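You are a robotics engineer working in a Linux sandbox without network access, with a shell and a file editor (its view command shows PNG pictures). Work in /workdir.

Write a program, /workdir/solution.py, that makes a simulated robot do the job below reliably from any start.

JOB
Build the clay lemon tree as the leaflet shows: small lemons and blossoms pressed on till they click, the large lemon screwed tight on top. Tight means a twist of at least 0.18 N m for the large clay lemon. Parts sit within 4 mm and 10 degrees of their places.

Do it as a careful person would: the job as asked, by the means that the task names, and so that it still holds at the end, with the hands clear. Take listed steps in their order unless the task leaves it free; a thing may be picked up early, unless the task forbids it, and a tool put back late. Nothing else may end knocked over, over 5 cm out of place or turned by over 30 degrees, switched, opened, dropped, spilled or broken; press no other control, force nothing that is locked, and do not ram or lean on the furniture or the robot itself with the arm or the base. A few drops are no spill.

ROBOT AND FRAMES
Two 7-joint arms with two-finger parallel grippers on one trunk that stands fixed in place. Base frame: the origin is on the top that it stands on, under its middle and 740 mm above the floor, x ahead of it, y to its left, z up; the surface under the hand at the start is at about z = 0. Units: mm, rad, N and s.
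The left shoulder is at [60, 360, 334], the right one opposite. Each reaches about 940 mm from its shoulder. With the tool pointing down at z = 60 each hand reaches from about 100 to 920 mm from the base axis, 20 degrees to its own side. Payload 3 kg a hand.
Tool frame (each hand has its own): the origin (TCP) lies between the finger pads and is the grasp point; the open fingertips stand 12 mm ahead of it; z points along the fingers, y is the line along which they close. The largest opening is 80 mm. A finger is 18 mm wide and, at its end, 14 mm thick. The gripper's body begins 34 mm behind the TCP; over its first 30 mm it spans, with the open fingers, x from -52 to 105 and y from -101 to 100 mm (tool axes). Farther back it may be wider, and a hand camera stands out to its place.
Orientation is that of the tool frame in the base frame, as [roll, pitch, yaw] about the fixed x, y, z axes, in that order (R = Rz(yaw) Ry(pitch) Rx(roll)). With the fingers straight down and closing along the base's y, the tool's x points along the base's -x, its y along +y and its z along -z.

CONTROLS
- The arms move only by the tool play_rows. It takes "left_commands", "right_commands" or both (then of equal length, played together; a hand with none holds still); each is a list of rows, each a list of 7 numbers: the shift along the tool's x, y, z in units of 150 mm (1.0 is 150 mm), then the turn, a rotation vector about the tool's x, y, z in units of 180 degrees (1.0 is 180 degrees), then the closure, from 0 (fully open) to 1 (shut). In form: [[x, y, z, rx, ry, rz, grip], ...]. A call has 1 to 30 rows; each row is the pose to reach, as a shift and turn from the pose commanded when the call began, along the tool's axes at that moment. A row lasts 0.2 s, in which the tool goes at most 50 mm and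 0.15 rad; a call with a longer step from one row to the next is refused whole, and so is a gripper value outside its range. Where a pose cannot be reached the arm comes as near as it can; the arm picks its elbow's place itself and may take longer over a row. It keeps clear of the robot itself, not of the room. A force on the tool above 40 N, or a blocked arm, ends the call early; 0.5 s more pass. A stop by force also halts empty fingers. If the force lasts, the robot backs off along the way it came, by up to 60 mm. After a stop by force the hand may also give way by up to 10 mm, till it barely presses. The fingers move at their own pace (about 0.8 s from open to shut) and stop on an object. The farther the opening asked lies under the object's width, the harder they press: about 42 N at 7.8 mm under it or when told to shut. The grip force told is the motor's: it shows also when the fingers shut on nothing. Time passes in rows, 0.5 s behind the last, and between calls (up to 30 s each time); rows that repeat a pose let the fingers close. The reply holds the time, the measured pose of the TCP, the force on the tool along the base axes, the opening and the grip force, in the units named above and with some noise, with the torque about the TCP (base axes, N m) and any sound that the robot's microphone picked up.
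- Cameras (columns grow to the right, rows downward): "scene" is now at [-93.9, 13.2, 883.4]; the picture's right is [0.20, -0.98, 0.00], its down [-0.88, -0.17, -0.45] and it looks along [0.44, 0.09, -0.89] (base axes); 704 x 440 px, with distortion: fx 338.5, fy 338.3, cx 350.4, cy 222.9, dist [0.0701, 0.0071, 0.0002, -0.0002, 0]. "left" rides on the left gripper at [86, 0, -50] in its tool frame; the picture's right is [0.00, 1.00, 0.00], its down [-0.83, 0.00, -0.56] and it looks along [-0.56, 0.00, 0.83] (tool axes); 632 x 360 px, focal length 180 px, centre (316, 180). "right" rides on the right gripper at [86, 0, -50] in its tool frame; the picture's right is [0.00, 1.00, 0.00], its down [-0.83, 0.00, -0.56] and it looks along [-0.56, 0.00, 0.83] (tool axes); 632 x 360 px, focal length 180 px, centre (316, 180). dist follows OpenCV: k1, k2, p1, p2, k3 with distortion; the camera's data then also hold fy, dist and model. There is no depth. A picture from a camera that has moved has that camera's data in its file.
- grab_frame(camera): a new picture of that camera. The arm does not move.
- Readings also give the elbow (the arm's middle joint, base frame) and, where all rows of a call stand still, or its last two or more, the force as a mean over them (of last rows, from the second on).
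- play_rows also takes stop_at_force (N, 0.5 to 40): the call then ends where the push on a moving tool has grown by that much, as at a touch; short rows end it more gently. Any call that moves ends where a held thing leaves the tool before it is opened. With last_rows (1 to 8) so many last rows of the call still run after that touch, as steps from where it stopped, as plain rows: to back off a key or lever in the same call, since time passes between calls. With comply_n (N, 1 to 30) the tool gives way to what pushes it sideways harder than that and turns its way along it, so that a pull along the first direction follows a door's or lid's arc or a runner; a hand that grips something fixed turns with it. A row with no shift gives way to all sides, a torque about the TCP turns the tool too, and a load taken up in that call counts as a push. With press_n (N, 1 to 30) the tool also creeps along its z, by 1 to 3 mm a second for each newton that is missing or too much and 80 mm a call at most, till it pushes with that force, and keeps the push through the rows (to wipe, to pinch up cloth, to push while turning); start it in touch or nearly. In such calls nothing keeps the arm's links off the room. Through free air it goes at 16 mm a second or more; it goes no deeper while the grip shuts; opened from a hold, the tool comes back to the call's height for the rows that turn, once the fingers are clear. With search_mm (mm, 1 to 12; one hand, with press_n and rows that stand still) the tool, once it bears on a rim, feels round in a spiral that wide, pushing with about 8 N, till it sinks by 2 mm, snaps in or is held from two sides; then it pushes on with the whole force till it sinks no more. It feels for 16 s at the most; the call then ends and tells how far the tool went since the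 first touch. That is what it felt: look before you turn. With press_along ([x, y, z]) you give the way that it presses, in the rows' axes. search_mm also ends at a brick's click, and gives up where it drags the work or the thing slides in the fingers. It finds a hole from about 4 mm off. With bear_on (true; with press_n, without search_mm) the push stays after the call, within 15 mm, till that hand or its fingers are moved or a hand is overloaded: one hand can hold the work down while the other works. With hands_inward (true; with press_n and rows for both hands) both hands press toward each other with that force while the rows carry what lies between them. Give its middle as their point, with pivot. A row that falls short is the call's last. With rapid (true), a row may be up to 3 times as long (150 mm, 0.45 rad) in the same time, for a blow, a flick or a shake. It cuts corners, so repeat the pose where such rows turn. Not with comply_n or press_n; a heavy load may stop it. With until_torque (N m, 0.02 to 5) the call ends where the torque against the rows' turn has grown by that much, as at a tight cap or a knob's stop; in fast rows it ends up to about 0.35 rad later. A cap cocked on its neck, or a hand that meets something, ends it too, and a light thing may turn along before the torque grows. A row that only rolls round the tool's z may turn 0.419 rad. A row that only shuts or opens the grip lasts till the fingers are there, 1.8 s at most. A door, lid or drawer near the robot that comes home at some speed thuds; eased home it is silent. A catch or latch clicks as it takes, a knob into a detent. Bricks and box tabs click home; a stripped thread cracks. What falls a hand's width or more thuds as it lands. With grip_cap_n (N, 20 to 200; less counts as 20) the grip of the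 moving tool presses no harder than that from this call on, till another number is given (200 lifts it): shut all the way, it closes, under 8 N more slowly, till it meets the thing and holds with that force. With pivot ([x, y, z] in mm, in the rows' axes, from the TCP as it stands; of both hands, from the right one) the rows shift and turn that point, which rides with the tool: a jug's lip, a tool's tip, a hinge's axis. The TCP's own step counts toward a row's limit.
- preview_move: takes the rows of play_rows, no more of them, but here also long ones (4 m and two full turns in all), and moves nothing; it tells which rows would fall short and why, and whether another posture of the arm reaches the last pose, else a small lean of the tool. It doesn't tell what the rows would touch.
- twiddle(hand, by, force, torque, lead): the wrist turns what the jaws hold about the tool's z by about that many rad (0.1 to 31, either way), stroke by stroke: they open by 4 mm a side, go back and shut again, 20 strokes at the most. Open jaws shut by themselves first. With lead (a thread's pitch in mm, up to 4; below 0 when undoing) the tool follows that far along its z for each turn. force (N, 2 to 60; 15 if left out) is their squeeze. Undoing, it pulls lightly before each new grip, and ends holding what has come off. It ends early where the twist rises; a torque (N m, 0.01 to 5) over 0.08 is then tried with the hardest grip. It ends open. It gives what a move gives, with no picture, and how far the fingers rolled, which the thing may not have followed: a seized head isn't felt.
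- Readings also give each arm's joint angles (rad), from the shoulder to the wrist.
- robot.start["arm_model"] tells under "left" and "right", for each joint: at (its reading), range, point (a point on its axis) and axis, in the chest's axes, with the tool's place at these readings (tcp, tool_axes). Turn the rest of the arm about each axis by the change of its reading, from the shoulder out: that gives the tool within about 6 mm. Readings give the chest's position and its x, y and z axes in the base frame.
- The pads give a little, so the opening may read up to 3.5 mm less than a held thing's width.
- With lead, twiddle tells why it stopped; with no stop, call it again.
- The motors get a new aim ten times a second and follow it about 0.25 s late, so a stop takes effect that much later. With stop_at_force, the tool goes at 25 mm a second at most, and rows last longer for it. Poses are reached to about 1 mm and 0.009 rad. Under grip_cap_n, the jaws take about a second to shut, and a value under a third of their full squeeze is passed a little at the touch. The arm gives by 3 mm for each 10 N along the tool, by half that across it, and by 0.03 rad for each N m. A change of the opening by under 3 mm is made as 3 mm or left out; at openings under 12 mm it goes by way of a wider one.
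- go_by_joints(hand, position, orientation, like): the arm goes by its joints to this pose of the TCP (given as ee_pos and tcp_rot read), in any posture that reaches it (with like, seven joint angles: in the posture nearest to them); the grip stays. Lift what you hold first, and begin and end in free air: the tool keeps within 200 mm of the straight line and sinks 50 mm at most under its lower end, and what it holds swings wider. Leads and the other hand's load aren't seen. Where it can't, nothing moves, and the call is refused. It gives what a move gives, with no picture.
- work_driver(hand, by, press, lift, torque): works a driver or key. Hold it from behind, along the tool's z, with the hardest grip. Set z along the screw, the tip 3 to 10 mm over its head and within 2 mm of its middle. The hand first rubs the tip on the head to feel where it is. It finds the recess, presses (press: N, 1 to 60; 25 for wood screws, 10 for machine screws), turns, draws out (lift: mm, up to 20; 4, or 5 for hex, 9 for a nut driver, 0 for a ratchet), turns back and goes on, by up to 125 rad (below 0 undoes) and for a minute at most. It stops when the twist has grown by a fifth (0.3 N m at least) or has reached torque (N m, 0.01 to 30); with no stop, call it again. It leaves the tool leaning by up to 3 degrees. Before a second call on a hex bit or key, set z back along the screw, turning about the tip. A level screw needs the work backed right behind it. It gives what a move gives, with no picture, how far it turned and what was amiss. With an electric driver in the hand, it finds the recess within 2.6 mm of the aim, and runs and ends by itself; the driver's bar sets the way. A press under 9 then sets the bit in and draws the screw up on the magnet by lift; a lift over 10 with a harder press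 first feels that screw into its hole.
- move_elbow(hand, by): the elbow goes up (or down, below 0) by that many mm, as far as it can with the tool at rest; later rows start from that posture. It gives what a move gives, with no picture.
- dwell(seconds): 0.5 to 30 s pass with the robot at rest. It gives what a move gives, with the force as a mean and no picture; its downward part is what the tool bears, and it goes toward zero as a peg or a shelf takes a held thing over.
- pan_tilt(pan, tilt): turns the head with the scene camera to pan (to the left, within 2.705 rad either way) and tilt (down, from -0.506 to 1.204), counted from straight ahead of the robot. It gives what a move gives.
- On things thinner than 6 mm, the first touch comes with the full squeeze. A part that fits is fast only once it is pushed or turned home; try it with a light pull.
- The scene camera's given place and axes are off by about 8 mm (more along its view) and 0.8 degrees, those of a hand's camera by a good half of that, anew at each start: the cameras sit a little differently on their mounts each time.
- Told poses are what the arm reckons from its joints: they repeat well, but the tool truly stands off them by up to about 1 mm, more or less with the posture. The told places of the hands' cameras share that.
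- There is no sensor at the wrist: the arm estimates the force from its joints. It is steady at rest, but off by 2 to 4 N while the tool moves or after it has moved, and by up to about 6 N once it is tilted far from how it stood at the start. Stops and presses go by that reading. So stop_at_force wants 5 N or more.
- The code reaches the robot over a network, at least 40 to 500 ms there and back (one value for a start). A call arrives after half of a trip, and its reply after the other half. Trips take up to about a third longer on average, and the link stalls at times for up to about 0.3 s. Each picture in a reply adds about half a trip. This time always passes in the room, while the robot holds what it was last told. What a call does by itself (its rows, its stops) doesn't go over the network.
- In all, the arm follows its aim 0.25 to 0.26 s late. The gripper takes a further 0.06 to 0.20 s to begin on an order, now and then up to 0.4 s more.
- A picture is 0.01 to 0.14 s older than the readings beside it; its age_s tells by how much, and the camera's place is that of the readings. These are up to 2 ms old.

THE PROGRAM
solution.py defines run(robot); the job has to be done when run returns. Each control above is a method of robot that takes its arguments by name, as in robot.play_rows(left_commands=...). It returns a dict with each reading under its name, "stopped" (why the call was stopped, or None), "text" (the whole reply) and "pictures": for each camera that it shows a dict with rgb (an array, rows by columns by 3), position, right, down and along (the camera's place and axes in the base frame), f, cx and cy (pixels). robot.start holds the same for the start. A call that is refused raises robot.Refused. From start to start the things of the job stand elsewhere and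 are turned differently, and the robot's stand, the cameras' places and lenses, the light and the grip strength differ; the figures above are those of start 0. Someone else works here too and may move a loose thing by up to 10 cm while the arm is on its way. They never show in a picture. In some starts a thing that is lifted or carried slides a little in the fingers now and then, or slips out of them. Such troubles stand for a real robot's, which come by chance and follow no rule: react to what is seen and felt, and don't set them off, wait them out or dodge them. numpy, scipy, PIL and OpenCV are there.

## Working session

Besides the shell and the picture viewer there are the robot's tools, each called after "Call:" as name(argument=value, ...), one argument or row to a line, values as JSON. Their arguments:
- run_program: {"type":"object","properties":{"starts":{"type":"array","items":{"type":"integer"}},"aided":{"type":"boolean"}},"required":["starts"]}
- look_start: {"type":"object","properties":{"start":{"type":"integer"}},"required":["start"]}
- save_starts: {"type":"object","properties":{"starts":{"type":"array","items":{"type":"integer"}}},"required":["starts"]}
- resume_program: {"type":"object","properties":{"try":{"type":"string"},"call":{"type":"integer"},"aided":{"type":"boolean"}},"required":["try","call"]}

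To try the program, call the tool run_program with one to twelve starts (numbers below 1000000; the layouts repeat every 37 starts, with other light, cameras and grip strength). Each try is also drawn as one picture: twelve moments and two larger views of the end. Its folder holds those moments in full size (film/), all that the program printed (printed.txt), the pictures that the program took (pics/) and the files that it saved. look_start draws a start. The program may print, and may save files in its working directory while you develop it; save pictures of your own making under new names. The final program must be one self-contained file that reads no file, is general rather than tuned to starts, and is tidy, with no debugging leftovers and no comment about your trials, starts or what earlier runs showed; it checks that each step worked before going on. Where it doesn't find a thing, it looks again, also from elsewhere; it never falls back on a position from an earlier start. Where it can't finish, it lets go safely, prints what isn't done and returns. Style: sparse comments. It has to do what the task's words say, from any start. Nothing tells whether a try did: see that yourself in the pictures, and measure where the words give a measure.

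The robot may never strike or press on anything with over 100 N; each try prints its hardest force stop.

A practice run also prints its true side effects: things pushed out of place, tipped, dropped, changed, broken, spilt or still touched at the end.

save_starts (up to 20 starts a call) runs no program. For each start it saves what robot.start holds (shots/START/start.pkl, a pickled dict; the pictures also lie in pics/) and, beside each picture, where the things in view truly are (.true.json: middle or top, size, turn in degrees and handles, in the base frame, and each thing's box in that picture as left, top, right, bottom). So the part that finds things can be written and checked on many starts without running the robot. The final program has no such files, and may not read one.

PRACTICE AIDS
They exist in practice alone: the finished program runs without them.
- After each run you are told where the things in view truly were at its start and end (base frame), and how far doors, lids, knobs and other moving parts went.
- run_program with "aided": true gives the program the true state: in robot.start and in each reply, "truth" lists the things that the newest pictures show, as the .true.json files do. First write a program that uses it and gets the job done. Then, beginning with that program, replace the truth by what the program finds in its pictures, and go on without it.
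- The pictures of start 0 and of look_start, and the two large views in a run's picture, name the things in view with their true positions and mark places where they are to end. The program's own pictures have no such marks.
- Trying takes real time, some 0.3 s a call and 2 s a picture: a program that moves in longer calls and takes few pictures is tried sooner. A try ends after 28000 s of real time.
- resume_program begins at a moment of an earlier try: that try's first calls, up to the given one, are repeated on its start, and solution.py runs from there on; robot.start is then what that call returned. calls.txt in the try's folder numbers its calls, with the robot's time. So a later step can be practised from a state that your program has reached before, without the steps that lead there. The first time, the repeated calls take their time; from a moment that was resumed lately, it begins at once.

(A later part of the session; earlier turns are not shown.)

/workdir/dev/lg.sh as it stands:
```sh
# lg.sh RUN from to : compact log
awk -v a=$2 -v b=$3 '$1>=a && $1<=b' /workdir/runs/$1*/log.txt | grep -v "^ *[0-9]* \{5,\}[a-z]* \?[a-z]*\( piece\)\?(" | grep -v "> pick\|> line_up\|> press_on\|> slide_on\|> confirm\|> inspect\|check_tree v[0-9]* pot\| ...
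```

Call:
run_program(
  starts=[41,23,0,7,25,26,27,28,32,33],
  aided=true,
)

```text
start 41: the program ran to its end; ended at 2215 s after 1055 calls; force stops 0; side effects: none; picture: runs/036_start41/film.png
truly, at the start (base frame, mm): majolica pot middle [358.0, 79.0, 100.0], turned 162.0 degrees; long trunk piece middle [242.0, 303.0, 27.0], turned 64.0 degrees; long trunk piece middle [312.0, 428.0, 27.0], turned 97.0 degrees; short trunk piece middle [255.0, 374.0, 18.0], turned 106.0 degrees; large leafy branch middle [368.0, 308.0, 19.0], turned -91.0 degrees; small leafy branch middle [418.0, -306.0, 19.0], turned -66.0 degrees; small clay lemon middle [270.0, -120.0, 31.0], turned -90.0 degrees; small clay lemon middle [310.0, -187.0, 24.0], turned -14.0 degrees; small clay lemon middle [302.0, -244.0, 25.0], turned -92.0 degrees; small clay lemon middle [300.0, -296.0, 25.0], turned 143.0 degrees; white clay blossom middle [190.0, -94.0, 20.0], turned -107.0 degrees; white clay blossom middle [145.0, -189.0, 11.0], turned -80.0 degrees; white clay blossom middle [212.0, -236.0, 20.0], turned -90.0 degrees; white clay blossom middle [161.0, -281.0, 10.0], turned 125.0 degrees; small clay lemon middle [349.0, -108.0, 25.0], turned 173.0 degrees; small clay lemon middle [440.0, -181.0, 25.0], turned -144.0 degrees
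truly, at the end (base frame, mm): majolica pot middle [358.0, 79.0, 100.0], turned 162.0 degrees; long trunk piece middle [242.0, 303.0, 27.0], turned 64.0 degrees; short trunk piece middle [255.0, 374.0, 18.0], turned 106.0 degrees; large leafy branch middle [358.0, 79.0, 106.0], turned -107.0 degrees; small leafy branch middle [418.0, -306.0, 19.0], turned -66.0 degrees; small clay lemon middle [420.0, 111.0, 127.0], turned -120.0 degrees; small clay lemon middle [310.0, -187.0, 24.0], turned -14.0 degrees; small clay lemon middle [302.0, -244.0, 25.0], turned -92.0 degrees; small clay lemon middle [296.0, 46.0, 127.0], turned -121.0 degrees; white clay blossom middle [336.0, 8.0, 116.0], turned -71.0 degrees; white clay blossom middle [380.0, 149.0, 116.0], turned 149.0 degrees; white clay blossom middle [429.0, 56.0, 116.0], turned 15.0 degrees; white clay blossom middle [147.0, -287.0, 10.0], turned 145.0 degrees; small clay lemon middle [326.0, 141.0, 127.0], turned 74.0 degrees; small clay lemon middle [440.0, -181.0, 25.0], turned -144.0 degrees; small clay lemon middle [445.0, -117.0, 25.0], turned -34.0 degrees
Trying again: no grasp brings the blossom to the tree
Trying again: no grasp brings the blossom to the tree
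Trying again: no grasp brings the blossom to the tree
Trying again: the left arm fell short
Trying again: the left arm fell short
Trying again: the left arm fell short
Trying again: the left arm fell short
Trying again: the left arm fell short
Trying again: the left arm fell short
Trying again: the left arm fell short
Not finished: too many tries failed. Still to do: blossom, long trunk piece, small branch, small lemon, small lemon, small lemon, small lemon, short trunk piece, large lemon, tightening the large lemon.
real 2626 cpu 563 calls 1054 looks 189 []

start 23: the program ran to its end; ended at 1347 s after 710 calls; force stops 0; side effects: none; picture: runs/036_start23/film.png
truly, at the start (base frame, mm): majolica pot middle [327.0, 45.0, 100.0], turned 1.0 degrees; long trunk piece middle [216.0, 390.0, 27.0], turned -90.0 degrees; long trunk piece middle [216.0, 332.0, 27.0], turned -90.0 degrees; short trunk piece middle [220.0, 459.0, 9.0], turned 93.0 degrees; large leafy branch middle [370.0, 410.0, 19.0], turned -149.0 degrees; small leafy branch middle [448.0, -280.0, 19.0], turned -172.0 degrees; small clay lemon middle [270.0, -120.0, 31.0], turned -90.0 degrees; small clay lemon middle [270.0, -178.0, 31.0], turned -90.0 degrees; small clay lemon middle [270.0, -236.0, 31.0], turned -90.0 degrees; small clay lemon middle [224.0, -145.0, 24.0], turned 75.0 degrees; white clay blossom middle [213.0, -65.0, 10.0], turned 130.0 degrees; white clay blossom middle [323.0, -239.0, 20.0], turned 174.0 degrees; white clay blossom middle [188.0, -230.0, 20.0], turned -29.0 degrees; white clay blossom middle [213.0, -278.0, 20.0], turned 4.0 degrees; small clay lemon middle [204.0, -332.0, 25.0], turned -68.0 degrees; small clay lemon middle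 [328.0, -178.0, 31.0], turned -90.0 degrees
truly, at the end (base frame, mm): majolica pot middle [327.0, 45.0, 100.0], turned 1.0 degrees; short trunk piece middle [327.0, 44.0, 177.0], turned 3.0 degrees; large leafy branch middle [327.0, 44.0, 106.0], turned 91.0 degrees; small leafy branch middle [327.0, 44.0, 160.0], turned -89.0 degrees; small clay lemon middle [376.0, 94.0, 127.0], turned -44.0 degrees; small clay lemon middle [279.0, -6.0, 127.0], turned -30.0 degrees; small clay lemon middle [277.0, 93.0, 127.0], turned 61.0 degrees; small clay lemon middle [327.0, 90.0, 181.0], turned -15.0 degrees; white clay blossom middle [326.0, 118.0, 116.0], turned -92.0 degrees; white clay blossom middle [253.0, 43.0, 116.0], turned -70.0 degrees; white clay blossom middle [401.0, 46.0, 116.0], turned 72.0 degrees; white clay blossom middle [329.0, -30.0, 116.0], turned 162.0 degrees; small clay lemon middle [281.0, 44.0, 181.0], turned -60.0 degrees; small clay lemon middle [328.0, -2.0, 181.0], turned -61.0 degrees; small clay lemon middle [378.0, -5.0, 127.0], turned -90.0 degrees; small clay lemon middle [373.0, 45.0, 181.0], turned -134.0 degrees
The lemon tree is built.
real 1936 cpu 134 calls 709 looks 119 []

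start 0: the program ran to its end; ended at 1518 s after 835 calls; force stops 0; side effects: none; picture: runs/036_start0/film.png
truly, at the start (base frame, mm): majolica pot middle [284.0, 52.0, 100.0], turned -4.0 degrees; long trunk piece middle [240.0, 380.0, 27.0], turned -177.0 degrees; long trunk piece middle [242.0, 459.0, 18.0], turned 31.0 degrees; short trunk piece middle [216.0, 274.0, 18.0], turned -90.0 degrees; large leafy branch middle [368.0, 303.0, 19.0], turned -90.0 degrees; small leafy branch middle [476.0, -289.0, 19.0], turned 84.0 degrees; small clay lemon middle [354.0, -109.0, 25.0], turned -120.0 degrees; small clay lemon middle [363.0, -268.0, 25.0], turned -103.0 degrees; small clay lemon middle [270.0, -236.0, 31.0], turned -90.0 degrees; small clay lemon middle [265.0, -311.0, 25.0], turned -11.0 degrees; white clay blossom middle [437.0, -50.0, 10.0], turned -34.0 degrees; white clay blossom middle [220.0, -129.0, 20.0], turned 83.0 degrees; white clay blossom middle [212.0, -236.0, 20.0], turned -90.0 degrees; white clay blossom middle [212.0, -294.0, 20.0], turned -90.0 degrees; small clay lemon middle [194.0, -51.0, 15.0], turned 115.0 degrees; small clay lemon middle [343.0, -212.0, 25.0], turned -145.0 degrees
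truly, at the end (base frame, mm): majolica pot middle [284.0, 52.0, 100.0], turned -4.0 degrees; long trunk piece middle [284.0, 51.0, 132.0], turned 70.0 degrees; long trunk piece middle [285.0, 51.0, 78.0], turned -46.0 degrees; short trunk piece middle [284.0, 51.0, 177.0], turned 176.0 degrees; large leafy branch middle [285.0, 51.0, 106.0], turned -94.0 degrees; small leafy branch middle [285.0, 52.0, 160.0], turned 86.0 degrees; small clay lemon middle [288.0, 98.0, 181.0], turned 45.0 degrees; small clay lemon middle [282.0, 6.0, 181.0], turned -106.0 degrees; small clay lemon middle [331.0, -1.0, 127.0], turned -44.0 degrees; small clay lemon middle [232.0, 5.0, 127.0], turned -90.0 degrees; white clay blossom middle [290.0, 125.0, 116.0], turned -12.0 degrees; white clay blossom middle [280.0, -23.0, 116.0], turned -171.0 degrees; white clay blossom middle [359.0, 46.0, 116.0], turned -71.0 degrees; white clay blossom middle [211.0, 56.0, 116.0], turned 77.0 degrees; small clay lemon middle [239.0, 55.0, 181.0], turned 75.0 degrees; small clay lemon middle [331.0, 49.0, 181.0], turned -30.0 degrees
Trying again: the small lemon cannot be brought to its place in this grasp
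The lemon tree is built.
real 2091 cpu 189 calls 834 looks 149 []

start 7: the program ran to its end; ended at 1093 s after 653 calls; force stops 0; side effects: none; picture: runs/036_start7/film.png
truly, at the start (base frame, mm): majolica pot middle [312.0, 47.0, 100.0], turned 31.0 degrees; long trunk piece middle [306.0, 453.0, 18.0], turned 86.0 degrees; long trunk piece middle [239.0, 312.0, 27.0], turned -15.0 degrees; short trunk piece middle [235.0, 368.0, 18.0], turned 167.0 degrees; large leafy branch middle [362.0, 293.0, 19.0], turned -93.0 degrees; small leafy branch middle [424.0, -303.0, 19.0], turned 89.0 degrees; small clay lemon middle [254.0, -120.0, 31.0], turned -88.0 degrees; small clay lemon middle [255.0, -178.0, 31.0], turned -88.0 degrees; small clay lemon middle [298.0, -298.0, 25.0], turned -19.0 degrees; small clay lemon middle [445.0, -183.0, 25.0], turned 89.0 degrees; white clay blossom middle [173.0, -111.0, 20.0], turned -112.0 degrees; white clay blossom middle [197.0, -180.0, 20.0], turned -88.0 degrees; white clay blossom middle [199.0, -238.0, 20.0], turned -88.0 degrees; white clay blossom middle [175.0, -291.0, 20.0], turned 167.0 degrees; small clay lemon middle [444.0, -114.0, 25.0], turned -88.0 degrees; small clay lemon middle [315.0, -210.0, 25.0], turned -5.0 degrees
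truly, at the end (base frame, mm): majolica pot middle [312.0, 47.0, 100.0], turned 31.0 degrees; long trunk piece middle [313.0, 47.0, 132.0], turned -43.0 degrees; short trunk piece middle [313.0, 47.0, 177.0], turned -163.0 degrees; large leafy branch middle [313.0, 47.0, 106.0], turned -58.0 degrees; small leafy branch middle [313.0, 47.0, 160.0], turned 31.0 degrees; small clay lemon middle [329.0, 115.0, 127.0], turned -88.0 degrees; small clay lemon middle [296.0, -21.0, 127.0], turned -179.0 degrees; small clay lemon middle [273.0, 23.0, 181.0], turned -121.0 degrees; small clay lemon middle [352.0, 70.0, 181.0], turned 0.0 degrees; white clay blossom middle [351.0, -17.0, 116.0], turned -59.0 degrees; white clay blossom middle [274.0, 110.0, 116.0], turned -162.0 degrees; white clay blossom middle [376.0, 85.0, 116.0], turned -149.0 degrees; white clay blossom middle [250.0, 8.0, 116.0], turned 51.0 degrees; small clay lemon middle [289.0, 86.0, 181.0], turned 76.0 degrees; small clay lemon middle [336.0, 7.0, 181.0], turned -60.0 degrees; small clay lemon middle [381.0, 30.0, 127.0], turned -29.0 degrees
The lemon tree is built.
real 1589 cpu 118 calls 652 looks 111 []

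start 25: the program ran to its end; ended at 1123 s after 612 calls; force stops 0; side effects: none; picture: runs/036_start25/film.png
truly, at the start (base frame, mm): majolica pot middle [416.0, -24.0, 100.0], turned 9.0 degrees; long trunk piece middle [302.0, 302.0, 27.0], turned 120.0 degrees; long trunk piece middle [321.0, 361.0, 18.0], turned -154.0 degrees; short trunk piece middle [266.0, 174.0, 18.0], turned -90.0 degrees; large leafy branch middle [418.0, 203.0, 19.0], turned -90.0 degrees; small leafy branch middle [449.0, -393.0, 19.0], turned 21.0 degrees; small clay lemon middle [314.0, -217.0, 31.0], turned -94.0 degrees; small clay lemon middle [478.0, -240.0, 25.0], turned 130.0 degrees; small clay lemon middle [329.0, -355.0, 25.0], turned -83.0 degrees; small clay lemon middle [299.0, -406.0, 25.0], turned 108.0 degrees; white clay blossom middle [256.0, -214.0, 20.0], turned -94.0 degrees; white clay blossom middle [252.0, -271.0, 20.0], turned -94.0 degrees; white clay blossom middle [249.0, -329.0, 20.0], turned -94.0 degrees; white clay blossom middle [245.0, -387.0, 20.0], turned -94.0 degrees; small clay lemon middle [237.0, -117.0, 16.0], turned -103.0 degrees; small clay lemon middle [368.0, -279.0, 31.0], turned -94.0 degrees
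truly, at the end (base frame, mm): majolica pot middle [416.0, -23.0, 100.0], turned 9.0 degrees; short trunk piece middle [417.0, -23.0, 177.0], turned -66.0 degrees; large leafy branch middle [416.0, -23.0, 106.0], turned -82.0 degrees; small leafy branch middle [416.0, -24.0, 160.0], turned 99.0 degrees; small clay lemon middle [360.0, 18.0, 127.0], turned -80.0 degrees; small clay lemon middle [462.0, -17.0, 181.0], turned 30.0 degrees; small clay lemon middle [371.0, -30.0, 181.0], turned 16.0 degrees; small clay lemon middle [458.0, 33.0, 127.0], turned 34.0 degrees; white clay blossom middle [427.0, -97.0, 116.0], turned -42.0 degrees; white clay blossom middle [489.0, -13.0, 116.0], turned -60.0 degrees; white clay blossom middle [342.0, -34.0, 116.0], turned -102.0 degrees; white clay blossom middle [405.0, 50.0, 116.0], turned -26.0 degrees; small clay lemon middle [423.0, -69.0, 181.0], turned 150.0 degrees; small clay lemon middle [374.0, -80.0, 127.0], turned -50.0 degrees; small clay lemon middle [409.0, 22.0, 181.0], turned 32.0 degrees; small clay lemon middle [472.0, -65.0, 127.0], turned 56.0 degrees
The lemon tree is built.
real 1507 cpu 77 calls 611 looks 109 []

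start 26: the program ran to its end; ended at 1183 s after 689 calls; force stops 0; side effects: none; picture: runs/036_start26/film.png
truly, at the start (base frame, mm): majolica pot middle [365.0, -48.0, 100.0], turned 93.0 degrees; long trunk piece middle [370.0, 359.0, 18.0], turned 124.0 degrees; long trunk piece middle [324.0, 346.0, 18.0], turned -81.0 degrees; short trunk piece middle [266.0, 174.0, 18.0], turned -90.0 degrees; large leafy branch middle [420.0, 194.0, 19.0], turned -91.0 degrees; small leafy branch middle [449.0, -400.0, 19.0], turned 176.0 degrees; small clay lemon middle [320.0, -220.0, 31.0], turned -90.0 degrees; small clay lemon middle [320.0, -278.0, 31.0], turned -90.0 degrees; small clay lemon middle [320.0, -336.0, 31.0], turned -90.0 degrees; small clay lemon middle [320.0, -394.0, 31.0], turned -90.0 degrees; white clay blossom middle [350.0, -460.0, 10.0], turned -56.0 degrees; white clay blossom middle [262.0, -278.0, 20.0], turned -90.0 degrees; white clay blossom middle [262.0, -336.0, 20.0], turned -90.0 degrees; white clay blossom middle [262.0, -394.0, 20.0], turned -90.0 degrees; small clay lemon middle [213.0, -103.0, 15.0], turned -76.0 degrees; small clay lemon middle [493.0, -232.0, 25.0], turned -122.0 degrees
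truly, at the end (base frame, mm): majolica pot middle [365.0, -48.0, 100.0], turned 93.0 degrees; short trunk piece middle [365.0, -48.0, 177.0], turned -42.0 degrees; large leafy branch middle [365.0, -48.0, 106.0], turned -87.0 degrees; small leafy branch middle [365.0, -48.0, 160.0], turned 3.0 degrees; small clay lemon middle [417.0, -95.0, 127.0], turned -91.0 degrees; small clay lemon middle [318.0, -99.0, 127.0], turned -91.0 degrees; small clay lemon middle [313.0, 0.0, 127.0], turned -60.0 degrees; small clay lemon middle [412.0, 4.0, 127.0], turned -45.0 degrees; white clay blossom middle [291.0, -51.0, 116.0], turned -4.0 degrees; white clay blossom middle [439.0, -45.0, 116.0], turned -31.0 degrees; white clay blossom middle [362.0, 26.0, 116.0], turned -16.0 degrees; white clay blossom middle [368.0, -122.0, 116.0], turned -148.0 degrees; small clay lemon middle [319.0, -51.0, 181.0], turned -121.0 degrees; small clay lemon middle [362.0, -2.0, 181.0], turned 45.0 degrees; small clay lemon middle [411.0, -45.0, 181.0], turned -62.0 degrees; small clay lemon middle [368.0, -94.0, 181.0], turned -14.0 degrees
The lemon tree is built.
real 1590 cpu 95 calls 688 looks 122 []

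start 27: the program ran to its end; ended at 1443 s after 737 calls; force stops 0; side effects: none; picture: runs/036_start27/film.png
truly, at the start (base frame, mm): majolica pot middle [344.0, 41.0, 100.0], turned -20.0 degrees; long trunk piece middle [376.0, 417.0, 27.0], turned 31.0 degrees; long trunk piece middle [252.0, 458.0, 11.0], turned 175.0 degrees; short trunk piece middle [219.0, 295.0, 18.0], turned 178.0 degrees; large leafy branch middle [368.0, 303.0, 19.0], turned -90.0 degrees; small leafy branch middle [481.0, -268.0, 18.0], turned 177.0 degrees; small clay lemon middle [270.0, -120.0, 31.0], turned -90.0 degrees; small clay lemon middle [270.0, -178.0, 31.0], turned -90.0 degrees; small clay lemon middle [340.0, -233.0, 25.0], turned 52.0 degrees; small clay lemon middle [252.0, -307.0, 25.0], turned 145.0 degrees; white clay blossom middle [201.0, -29.0, 11.0], turned -146.0 degrees; white clay blossom middle [317.0, -129.0, 20.0], turned -7.0 degrees; white clay blossom middle [385.0, -289.0, 20.0], turned -24.0 degrees; white clay blossom middle [189.0, -300.0, 20.0], turned 41.0 degrees; small clay lemon middle [436.0, -92.0, 25.0], turned -61.0 degrees; small clay lemon middle [328.0, -178.0, 31.0], turned -90.0 degrees
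truly, at the end (base frame, mm): majolica pot middle [345.0, 41.0, 100.0], turned -20.0 degrees; long trunk piece middle [344.0, 41.0, 132.0], turned -34.0 degrees; short trunk piece middle [345.0, 40.0, 177.0], turned 81.0 degrees; large leafy branch middle [345.0, 40.0, 106.0], turned -110.0 degrees; small leafy branch middle [345.0, 41.0, 160.0], turned -110.0 degrees; small clay lemon middle [282.0, 10.0, 127.0], turned -124.0 degrees; small clay lemon middle [408.0, 70.0, 127.0], turned -103.0 degrees; small clay lemon middle [360.0, 84.0, 181.0], turned 46.0 degrees; small clay lemon middle [388.0, 25.0, 181.0], turned -30.0 degrees; white clay blossom middle [370.0, 110.0, 116.0], turned -147.0 degrees; white clay blossom middle [320.0, -29.0, 116.0], turned -3.0 degrees; white clay blossom middle [275.0, 65.0, 116.0], turned -165.0 degrees; white clay blossom middle [415.0, 16.0, 116.0], turned -1.0 degrees; small clay lemon middle [301.0, 56.0, 181.0], turned -164.0 degrees; small clay lemon middle [375.0, -23.0, 127.0], turned -59.0 degrees; small clay lemon middle [315.0, 104.0, 127.0], turned -75.0 degrees
The lemon tree is built.
real 1979 cpu 113 calls 736 looks 123 []

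start 28: the program ran to its end; ended at 1576 s after 898 calls; force stops 0; side effects: none; picture: runs/036_start28/film.png
truly, at the start (base frame, mm): majolica pot middle [237.0, 27.0, 100.0], turned 159.0 degrees; long trunk piece middle [353.0, 479.0, 18.0], turned -118.0 degrees; short trunk piece middle [281.0, 460.0, 9.0], turned -171.0 degrees; large leafy branch middle [318.0, 303.0, 19.0], turned -90.0 degrees; small leafy branch middle [400.0, -321.0, 19.0], turned -87.0 degrees; small clay lemon middle [220.0, -120.0, 31.0], turned -90.0 degrees; small clay lemon middle [220.0, -178.0, 31.0], turned -90.0 degrees; small clay lemon middle [220.0, -236.0, 31.0], turned -90.0 degrees; small clay lemon middle [220.0, -294.0, 31.0], turned -90.0 degrees; white clay blossom middle [168.0, -326.0, 20.0], turned -109.0 degrees; white clay blossom middle [387.0, -162.0, 20.0], turned -100.0 degrees; white clay blossom middle [168.0, -212.0, 20.0], turned -113.0 degrees; white clay blossom middle [152.0, -164.0, 20.0], turned -101.0 degrees; small clay lemon middle [278.0, -120.0, 31.0], turned -90.0 degrees; small clay lemon middle [278.0, -178.0, 31.0], turned -90.0 degrees; small clay lemon middle [361.0, -109.0, 25.0], turned 131.0 degrees
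truly, at the end (base frame, mm): majolica pot middle [237.0, 27.0, 100.0], turned 160.0 degrees; short trunk piece middle [237.0, 28.0, 177.0], turned -139.0 degrees; large leafy branch middle [237.0, 27.0, 106.0], turned -111.0 degrees; small leafy branch middle [237.0, 27.0, 160.0], turned 159.0 degrees; small clay lemon middle [221.0, -16.0, 181.0], turned 60.0 degrees; small clay lemon middle [254.0, 70.0, 181.0], turned -104.0 degrees; small clay lemon middle [266.0, -37.0, 127.0], turned -180.0 degrees; small clay lemon middle [173.0, -2.0, 127.0], turned -135.0 degrees; white clay blossom middle [168.0, 53.0, 116.0], turned 22.0 degrees; white clay blossom middle [306.0, 0.0, 116.0], turned -164.0 degrees; white clay blossom middle [264.0, 96.0, 116.0], turned -71.0 degrees; white clay blossom middle [211.0, -42.0, 116.0], turned 138.0 degrees; small clay lemon middle [209.0, 91.0, 127.0], turned 105.0 degrees; small clay lemon middle [280.0, 11.0, 181.0], turned -149.0 degrees; small clay lemon middle [194.0, 44.0, 181.0], turned 121.0 degrees; small clay lemon middle [301.0, 55.0, 127.0], turned 46.0 degrees
The lemon tree is built.
real 2157 cpu 253 calls 897 looks 134 []

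start 32: the program ran to its end; ended at 1434 s after 824 calls; force stops 0; side effects: none; picture: runs/036_start32/film.png
truly, at the start (base frame, mm): majolica pot middle [344.0, 43.0, 100.0], turned 173.0 degrees; long trunk piece middle [250.0, 342.0, 27.0], turned 165.0 degrees; long trunk piece middle [272.0, 453.0, 11.0], turned 172.0 degrees; short trunk piece middle [354.0, 460.0, 9.0], turned -167.0 degrees; large leafy branch middle [368.0, 303.0, 19.0], turned -90.0 degrees; small leafy branch middle [393.0, -322.0, 19.0], turned -42.0 degrees; small clay lemon middle [270.0, -120.0, 31.0], turned -90.0 degrees; small clay lemon middle [270.0, -178.0, 31.0], turned -90.0 degrees; small clay lemon middle [270.0, -236.0, 31.0], turned -90.0 degrees; small clay lemon middle [270.0, -294.0, 31.0], turned -90.0 degrees; white clay blossom middle [210.0, -78.0, 20.0], turned 43.0 degrees; white clay blossom middle [148.0, -175.0, 11.0], turned 108.0 degrees; white clay blossom middle [212.0, -236.0, 20.0], turned -90.0 degrees; white clay blossom middle [212.0, -294.0, 20.0], turned -90.0 degrees; small clay lemon middle [449.0, -96.0, 25.0], turned 32.0 degrees; small clay lemon middle [328.0, -178.0, 31.0], turned -90.0 degrees
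truly, at the end (base frame, mm): majolica pot middle [344.0, 43.0, 100.0], turned 173.0 degrees; long trunk piece middle [344.0, 43.0, 132.0], turned 173.0 degrees; short trunk piece middle [344.0, 42.0, 177.0], turned 21.0 degrees; large leafy branch middle [345.0, 43.0, 106.0], turned -97.0 degrees; small leafy branch middle [344.0, 43.0, 160.0], turned -7.0 degrees; small clay lemon middle [388.0, -13.0, 127.0], turned -135.0 degrees; small clay lemon middle [400.0, 86.0, 127.0], turned -105.0 degrees; small clay lemon middle [390.0, 37.0, 181.0], turned -29.0 degrees; small clay lemon middle [289.0, -1.0, 127.0], turned 59.0 degrees; white clay blossom middle [335.0, -31.0, 116.0], turned -171.0 degrees; white clay blossom middle [271.0, 52.0, 116.0], turned 85.0 degrees; white clay blossom middle [418.0, 34.0, 116.0], turned -75.0 degrees; white clay blossom middle [353.0, 116.0, 116.0], turned -148.0 degrees; small clay lemon middle [298.0, 48.0, 181.0], turned 135.0 degrees; small clay lemon middle [301.0, 98.0, 127.0], turned -91.0 degrees; small clay lemon middle [339.0, -3.0, 181.0], turned -135.0 degrees
Trying again: move stopped: stopped (right hand): the held thing left the tool; the commanded pose is now the measured one
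The lemon tree is built.
real 2096 cpu 258 calls 823 looks 147 ['stopped (right hand): the held thing left the tool; the commanded pose is now the measured one']

start 33: the program ran to its end; ended at 1320 s after 749 calls; force stops 0; side effects: none; picture: runs/036_start33/film.png
truly, at the start (base frame, mm): majolica pot middle [318.0, 70.0, 100.0], turned 101.0 degrees; long trunk piece middle [324.0, 458.0, 18.0], turned 59.0 degrees; long trunk piece middle [216.0, 332.0, 27.0], turned -90.0 degrees; short trunk piece middle [245.0, 451.0, 9.0], turned 59.0 degrees; large leafy branch middle [368.0, 303.0, 19.0], turned -90.0 degrees; small leafy branch middle [367.0, -281.0, 19.0], turned -178.0 degrees; small clay lemon middle [270.0, -120.0, 31.0], turned -90.0 degrees; small clay lemon middle [191.0, -129.0, 25.0], turned -154.0 degrees; small clay lemon middle [270.0, -236.0, 31.0], turned -90.0 degrees; small clay lemon middle [270.0, -294.0, 31.0], turned -90.0 degrees; white clay blossom middle [226.0, -32.0, 11.0], turned -67.0 degrees; white clay blossom middle [188.0, -185.0, 20.0], turned -169.0 degrees; white clay blossom middle [512.0, -277.0, 11.0], turned -120.0 degrees; white clay blossom middle [198.0, -313.0, 20.0], turned -139.0 degrees; small clay lemon middle [328.0, -120.0, 31.0], turned -90.0 degrees; small clay lemon middle [442.0, -124.0, 25.0], turned 10.0 degrees
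truly, at the end (base frame, mm): majolica pot middle [318.0, 70.0, 100.0], turned 101.0 degrees; short trunk piece middle [318.0, 70.0, 177.0], turned 131.0 degrees; large leafy branch middle [318.0, 70.0, 106.0], turned -79.0 degrees; small leafy branch middle [318.0, 70.0, 160.0], turned 100.0 degrees; small clay lemon middle [357.0, 128.0, 127.0], turned 45.0 degrees; small clay lemon middle [310.0, 115.0, 181.0], turned 59.0 degrees; small clay lemon middle [326.0, 25.0, 181.0], turned -31.0 degrees; small clay lemon middle [278.0, 12.0, 127.0], turned -91.0 degrees; white clay blossom middle [245.0, 56.0, 116.0], turned 172.0 degrees; white clay blossom middle [331.0, -3.0, 116.0], turned 169.0 degrees; white clay blossom middle [304.0, 143.0, 116.0], turned -108.0 degrees; white clay blossom middle [390.0, 84.0, 116.0], turned -147.0 degrees; small clay lemon middle [376.0, 31.0, 127.0], turned -105.0 degrees; small clay lemon middle [363.0, 78.0, 181.0], turned -15.0 degrees; small clay lemon middle [273.0, 62.0, 181.0], turned -125.0 degrees; small clay lemon middle [260.0, 110.0, 127.0], turned -15.0 degrees
The lemon tree is built.
real 1938 cpu 215 calls 748 looks 126 []
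```

```bash
cd /workdir
sh dev/lg.sh 036_start41 440 1060 175 | grep -v "^ *[0-9]* \(sl\|blossom\|board\|SB\|large\|long\|short\)\|REFUSED\|POSTURE\|locate_pot\|survey\|genexpr\|fit \|< inspect" | sed 's/left hand out of reach, approached as far as the arm can://' | awk '!/saf: 15/ || ++n<5' | head -64
```

```text
 447 > shove blossom(169.9 -283.6 6.3) t68 s0.70
 451 approach opt[left c18.2 (187 -296 31) z(-0.26 -0.22 -0.94) g0 lean-75] 
 452 . l {saf: 8} (186.5 -295.3 30.8) F (-1 0 2) gap 0.0
 508 > shove blossom(152.7 -274.2 6.3) t68 s0.69
 512 approach opt[left c26.2 (138 -234 32) z(-0.41 -0.34 -0.85) g0 lean-96] 
 513 . l {saf: 8} (138.7 -233.6 32.2) F (-0 -3 2) gap 0.0
 582 approach opt[left c5.5 (154 -265 82) z(-0.21 -0.37 -0.91) g80] FAILED
 586 > shove blossom(154.1 -282.1 6.3) t68 s0.72
 603 approach opt[left c32.3 (171 -314 31) z(-0.64 -0.53 -0.56) g0 lean124] FAILED
 612 approach opt[left c36.0 (166 -308 31) z(-0.64 -0.53 -0.56) g0 lean124] FAILED
 630 approach opt[right c38.6 (171 -314 31) z(-0.64 -0.53 -0.56) g0 lean124] FAILED
 640 approach opt[right c42.5 (166 -308 31) z(-0.64 -0.53 -0.56) g0 lean124] FAILED
 664 approach opt[left c6.0 (164 -276 81) z(-0.37 -0.21 -0.91) g80] FAILED
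 668 > shove blossom(154.3 -282.2 6.3) t68 s0.74
 678 > shove blossom(154.3 -282.2 6.3) t68 s0.70
 688 > shove blossom(154.1 -282.3 6.3) t68 s0.68
 688 ! add Trouble(no grasp brings the blossom to the tree)
 688 > free_hands
 730 > add blossom 10
 759 > shove blossom(154.2 -282.1 6.3) t68 s0.69
 769 > shove blossom(154.3 -282.5 6.3) t68 s0.69
 779 > shove blossom(154.2 -282.3 6.3) t68 s0.70
 789 > shove blossom(154.3 -282.4 6.3) t68 s0.67
 799 > shove blossom(154.1 -282.3 6.3) t68 s0.68
 809 > shove blossom(154.4 -282.1 6.3) t68 s0.67
 809 ! add Trouble(no grasp brings the blossom to the tree)
 809 > free_hands
 851 > add blossom 10
 880 > shove blossom(154.2 -281.9 6.3) t68 s0.72
 890 > shove blossom(154.4 -282.2 6.3) t68 s0.72
 900 > shove blossom(154.3 -282.0 6.4) t68 s0.66
 910 > shove blossom(154.1 -282.4 6.3) t68 s0.68
 920 > shove blossom(154.2 -282.1 6.3) t68 s0.70
 930 > shove blossom(154.3 -282.2 6.3) t68 s0.72
 930 ! add Trouble(no grasp brings the blossom to the tree)
 930 > free_hands
 972 > add blossom 10
1001 > shove blossom(154.3 -282.2 6.3) t68 s0.70
1011 > shove blossom(154.4 -281.9 6.3) t68 s0.70
1016 approach opt[left c41.4 (171 -314 31) z(-0.78 -0.28 -0.56) g0 lean124] 
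1017 . l {saf: 8} (171.5 -314.6 30.6) F (-0 -3 4) gap 0.0
1022 . l (165.0 -306.7 30.6) F (-1 -2 2) gap 0.0  row 1 (row 1: the arm would meet the robots body; short by 13.0 mm a
1023 . l (165.0 -306.7 30.6) F (-2 -2 2) gap 0.0  row 1 (row 1: the arm would meet the robots body; short by 13.0 mm a
1024 . l (165.0 -306.7 30.6) F (-2 -2 2) gap 0.0  row 1 (row 1: the arm would meet the robots body; short by 13.0 mm a
1025 . l (165.0 -306.7 30.6) F (-2 -2 2) gap 0.0  row 1 (row 1: the arm would meet the robots body; short by 13.0 mm a
1025 ! shove Trouble(the left arm fell short)
1025 ! add Trouble(the left arm fell short)
1025 > free_hands
1026 . l {saf: 15} (165.0 -306.7 30.6) F (-2 -2 2) gap 0.0  row 1 (row 1: the arm would meet the robots body; short by
1027 . l {saf: 15} (165.0 -306.7 30.6) F (-2 -2 2) gap 0.0  row 1 (row 1: the arm would meet the robots body; short by
1028 . l {saf: 15} (165.0 -306.7 30.6) F (-2 -2 2) gap 0.0  row 1 (row 1: the arm would meet the robots body; short by
1029 . l {saf: 15} (165.0 -306.7 30.6) F (-2 -2 2) gap 0.0  row 1 (row 1: the arm would meet the robots body; short by
1029 ! free_hands Trouble(the left arm fell short)
1029 > free_hands
1033 ! free_hands Trouble(the left arm fell short)
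1033 > free_hands
1037 ! free_hands Trouble(the left arm fell short)
1037 > free_hands
1041 ! free_hands Trouble(the left arm fell short)
1041 > free_hands
1045 ! free_hands Trouble(the left arm fell short)
1045 > free_hands
1049 ! free_hands Trouble(the left arm fell short)
1049 > free_hands
```

```bash
cd /workdir; ls; wc -l src/*.py; ls runs | tail -30
```

```text
__pycache__
dev
pics
runs
shots
showtruth.py
solution.py
src
start0
  159 src/a_geom.py
   47 src/b_kin.py
  131 src/c_world.py
  270 src/d_arm.py
   59 src/e_calib.py
  141 src/f_shapes.py
  146 src/g_fit.py
  206 src/h_plan.py
  205 src/i_find.py
  170 src/j_rig.py
  409 src/k_build.py
 1943 total
Context 4: dev/sim.py N.. = offline planning run (kinematics only; dev/lay/N.pkl real surveys, else truth); dev/ed.py has sub()/between() edit helpers. trace.py writes ckN.pkl checkpoints.
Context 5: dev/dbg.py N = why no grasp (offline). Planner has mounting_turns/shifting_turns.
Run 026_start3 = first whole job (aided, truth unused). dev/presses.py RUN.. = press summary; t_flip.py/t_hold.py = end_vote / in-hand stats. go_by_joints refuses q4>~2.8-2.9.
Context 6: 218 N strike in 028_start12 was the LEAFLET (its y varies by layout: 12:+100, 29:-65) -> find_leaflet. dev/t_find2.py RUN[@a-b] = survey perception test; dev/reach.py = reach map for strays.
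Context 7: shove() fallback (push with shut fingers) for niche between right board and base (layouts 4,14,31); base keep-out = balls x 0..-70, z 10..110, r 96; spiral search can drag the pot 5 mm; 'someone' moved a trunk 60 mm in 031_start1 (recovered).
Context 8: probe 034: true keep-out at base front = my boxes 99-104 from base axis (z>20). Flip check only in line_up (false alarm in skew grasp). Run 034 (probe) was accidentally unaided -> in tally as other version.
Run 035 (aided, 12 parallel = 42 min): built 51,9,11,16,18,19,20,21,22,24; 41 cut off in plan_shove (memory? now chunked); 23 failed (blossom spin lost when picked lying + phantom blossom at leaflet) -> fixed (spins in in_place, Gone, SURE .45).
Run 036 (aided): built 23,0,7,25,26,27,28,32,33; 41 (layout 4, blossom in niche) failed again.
033_start41
033_start47
033_start51
033_start52
033_start6
033_start68
033_start8
034_start4
035_start11
035_start16
035_start18
035_start19
035_start20
035_start21
035_start22
035_start23
035_start24
035_start41
035_start51
035_start9
036_start0
036_start23
036_start25
036_start26
036_start27
036_start28
036_start32
036_start33
036_start41
036_start7
```

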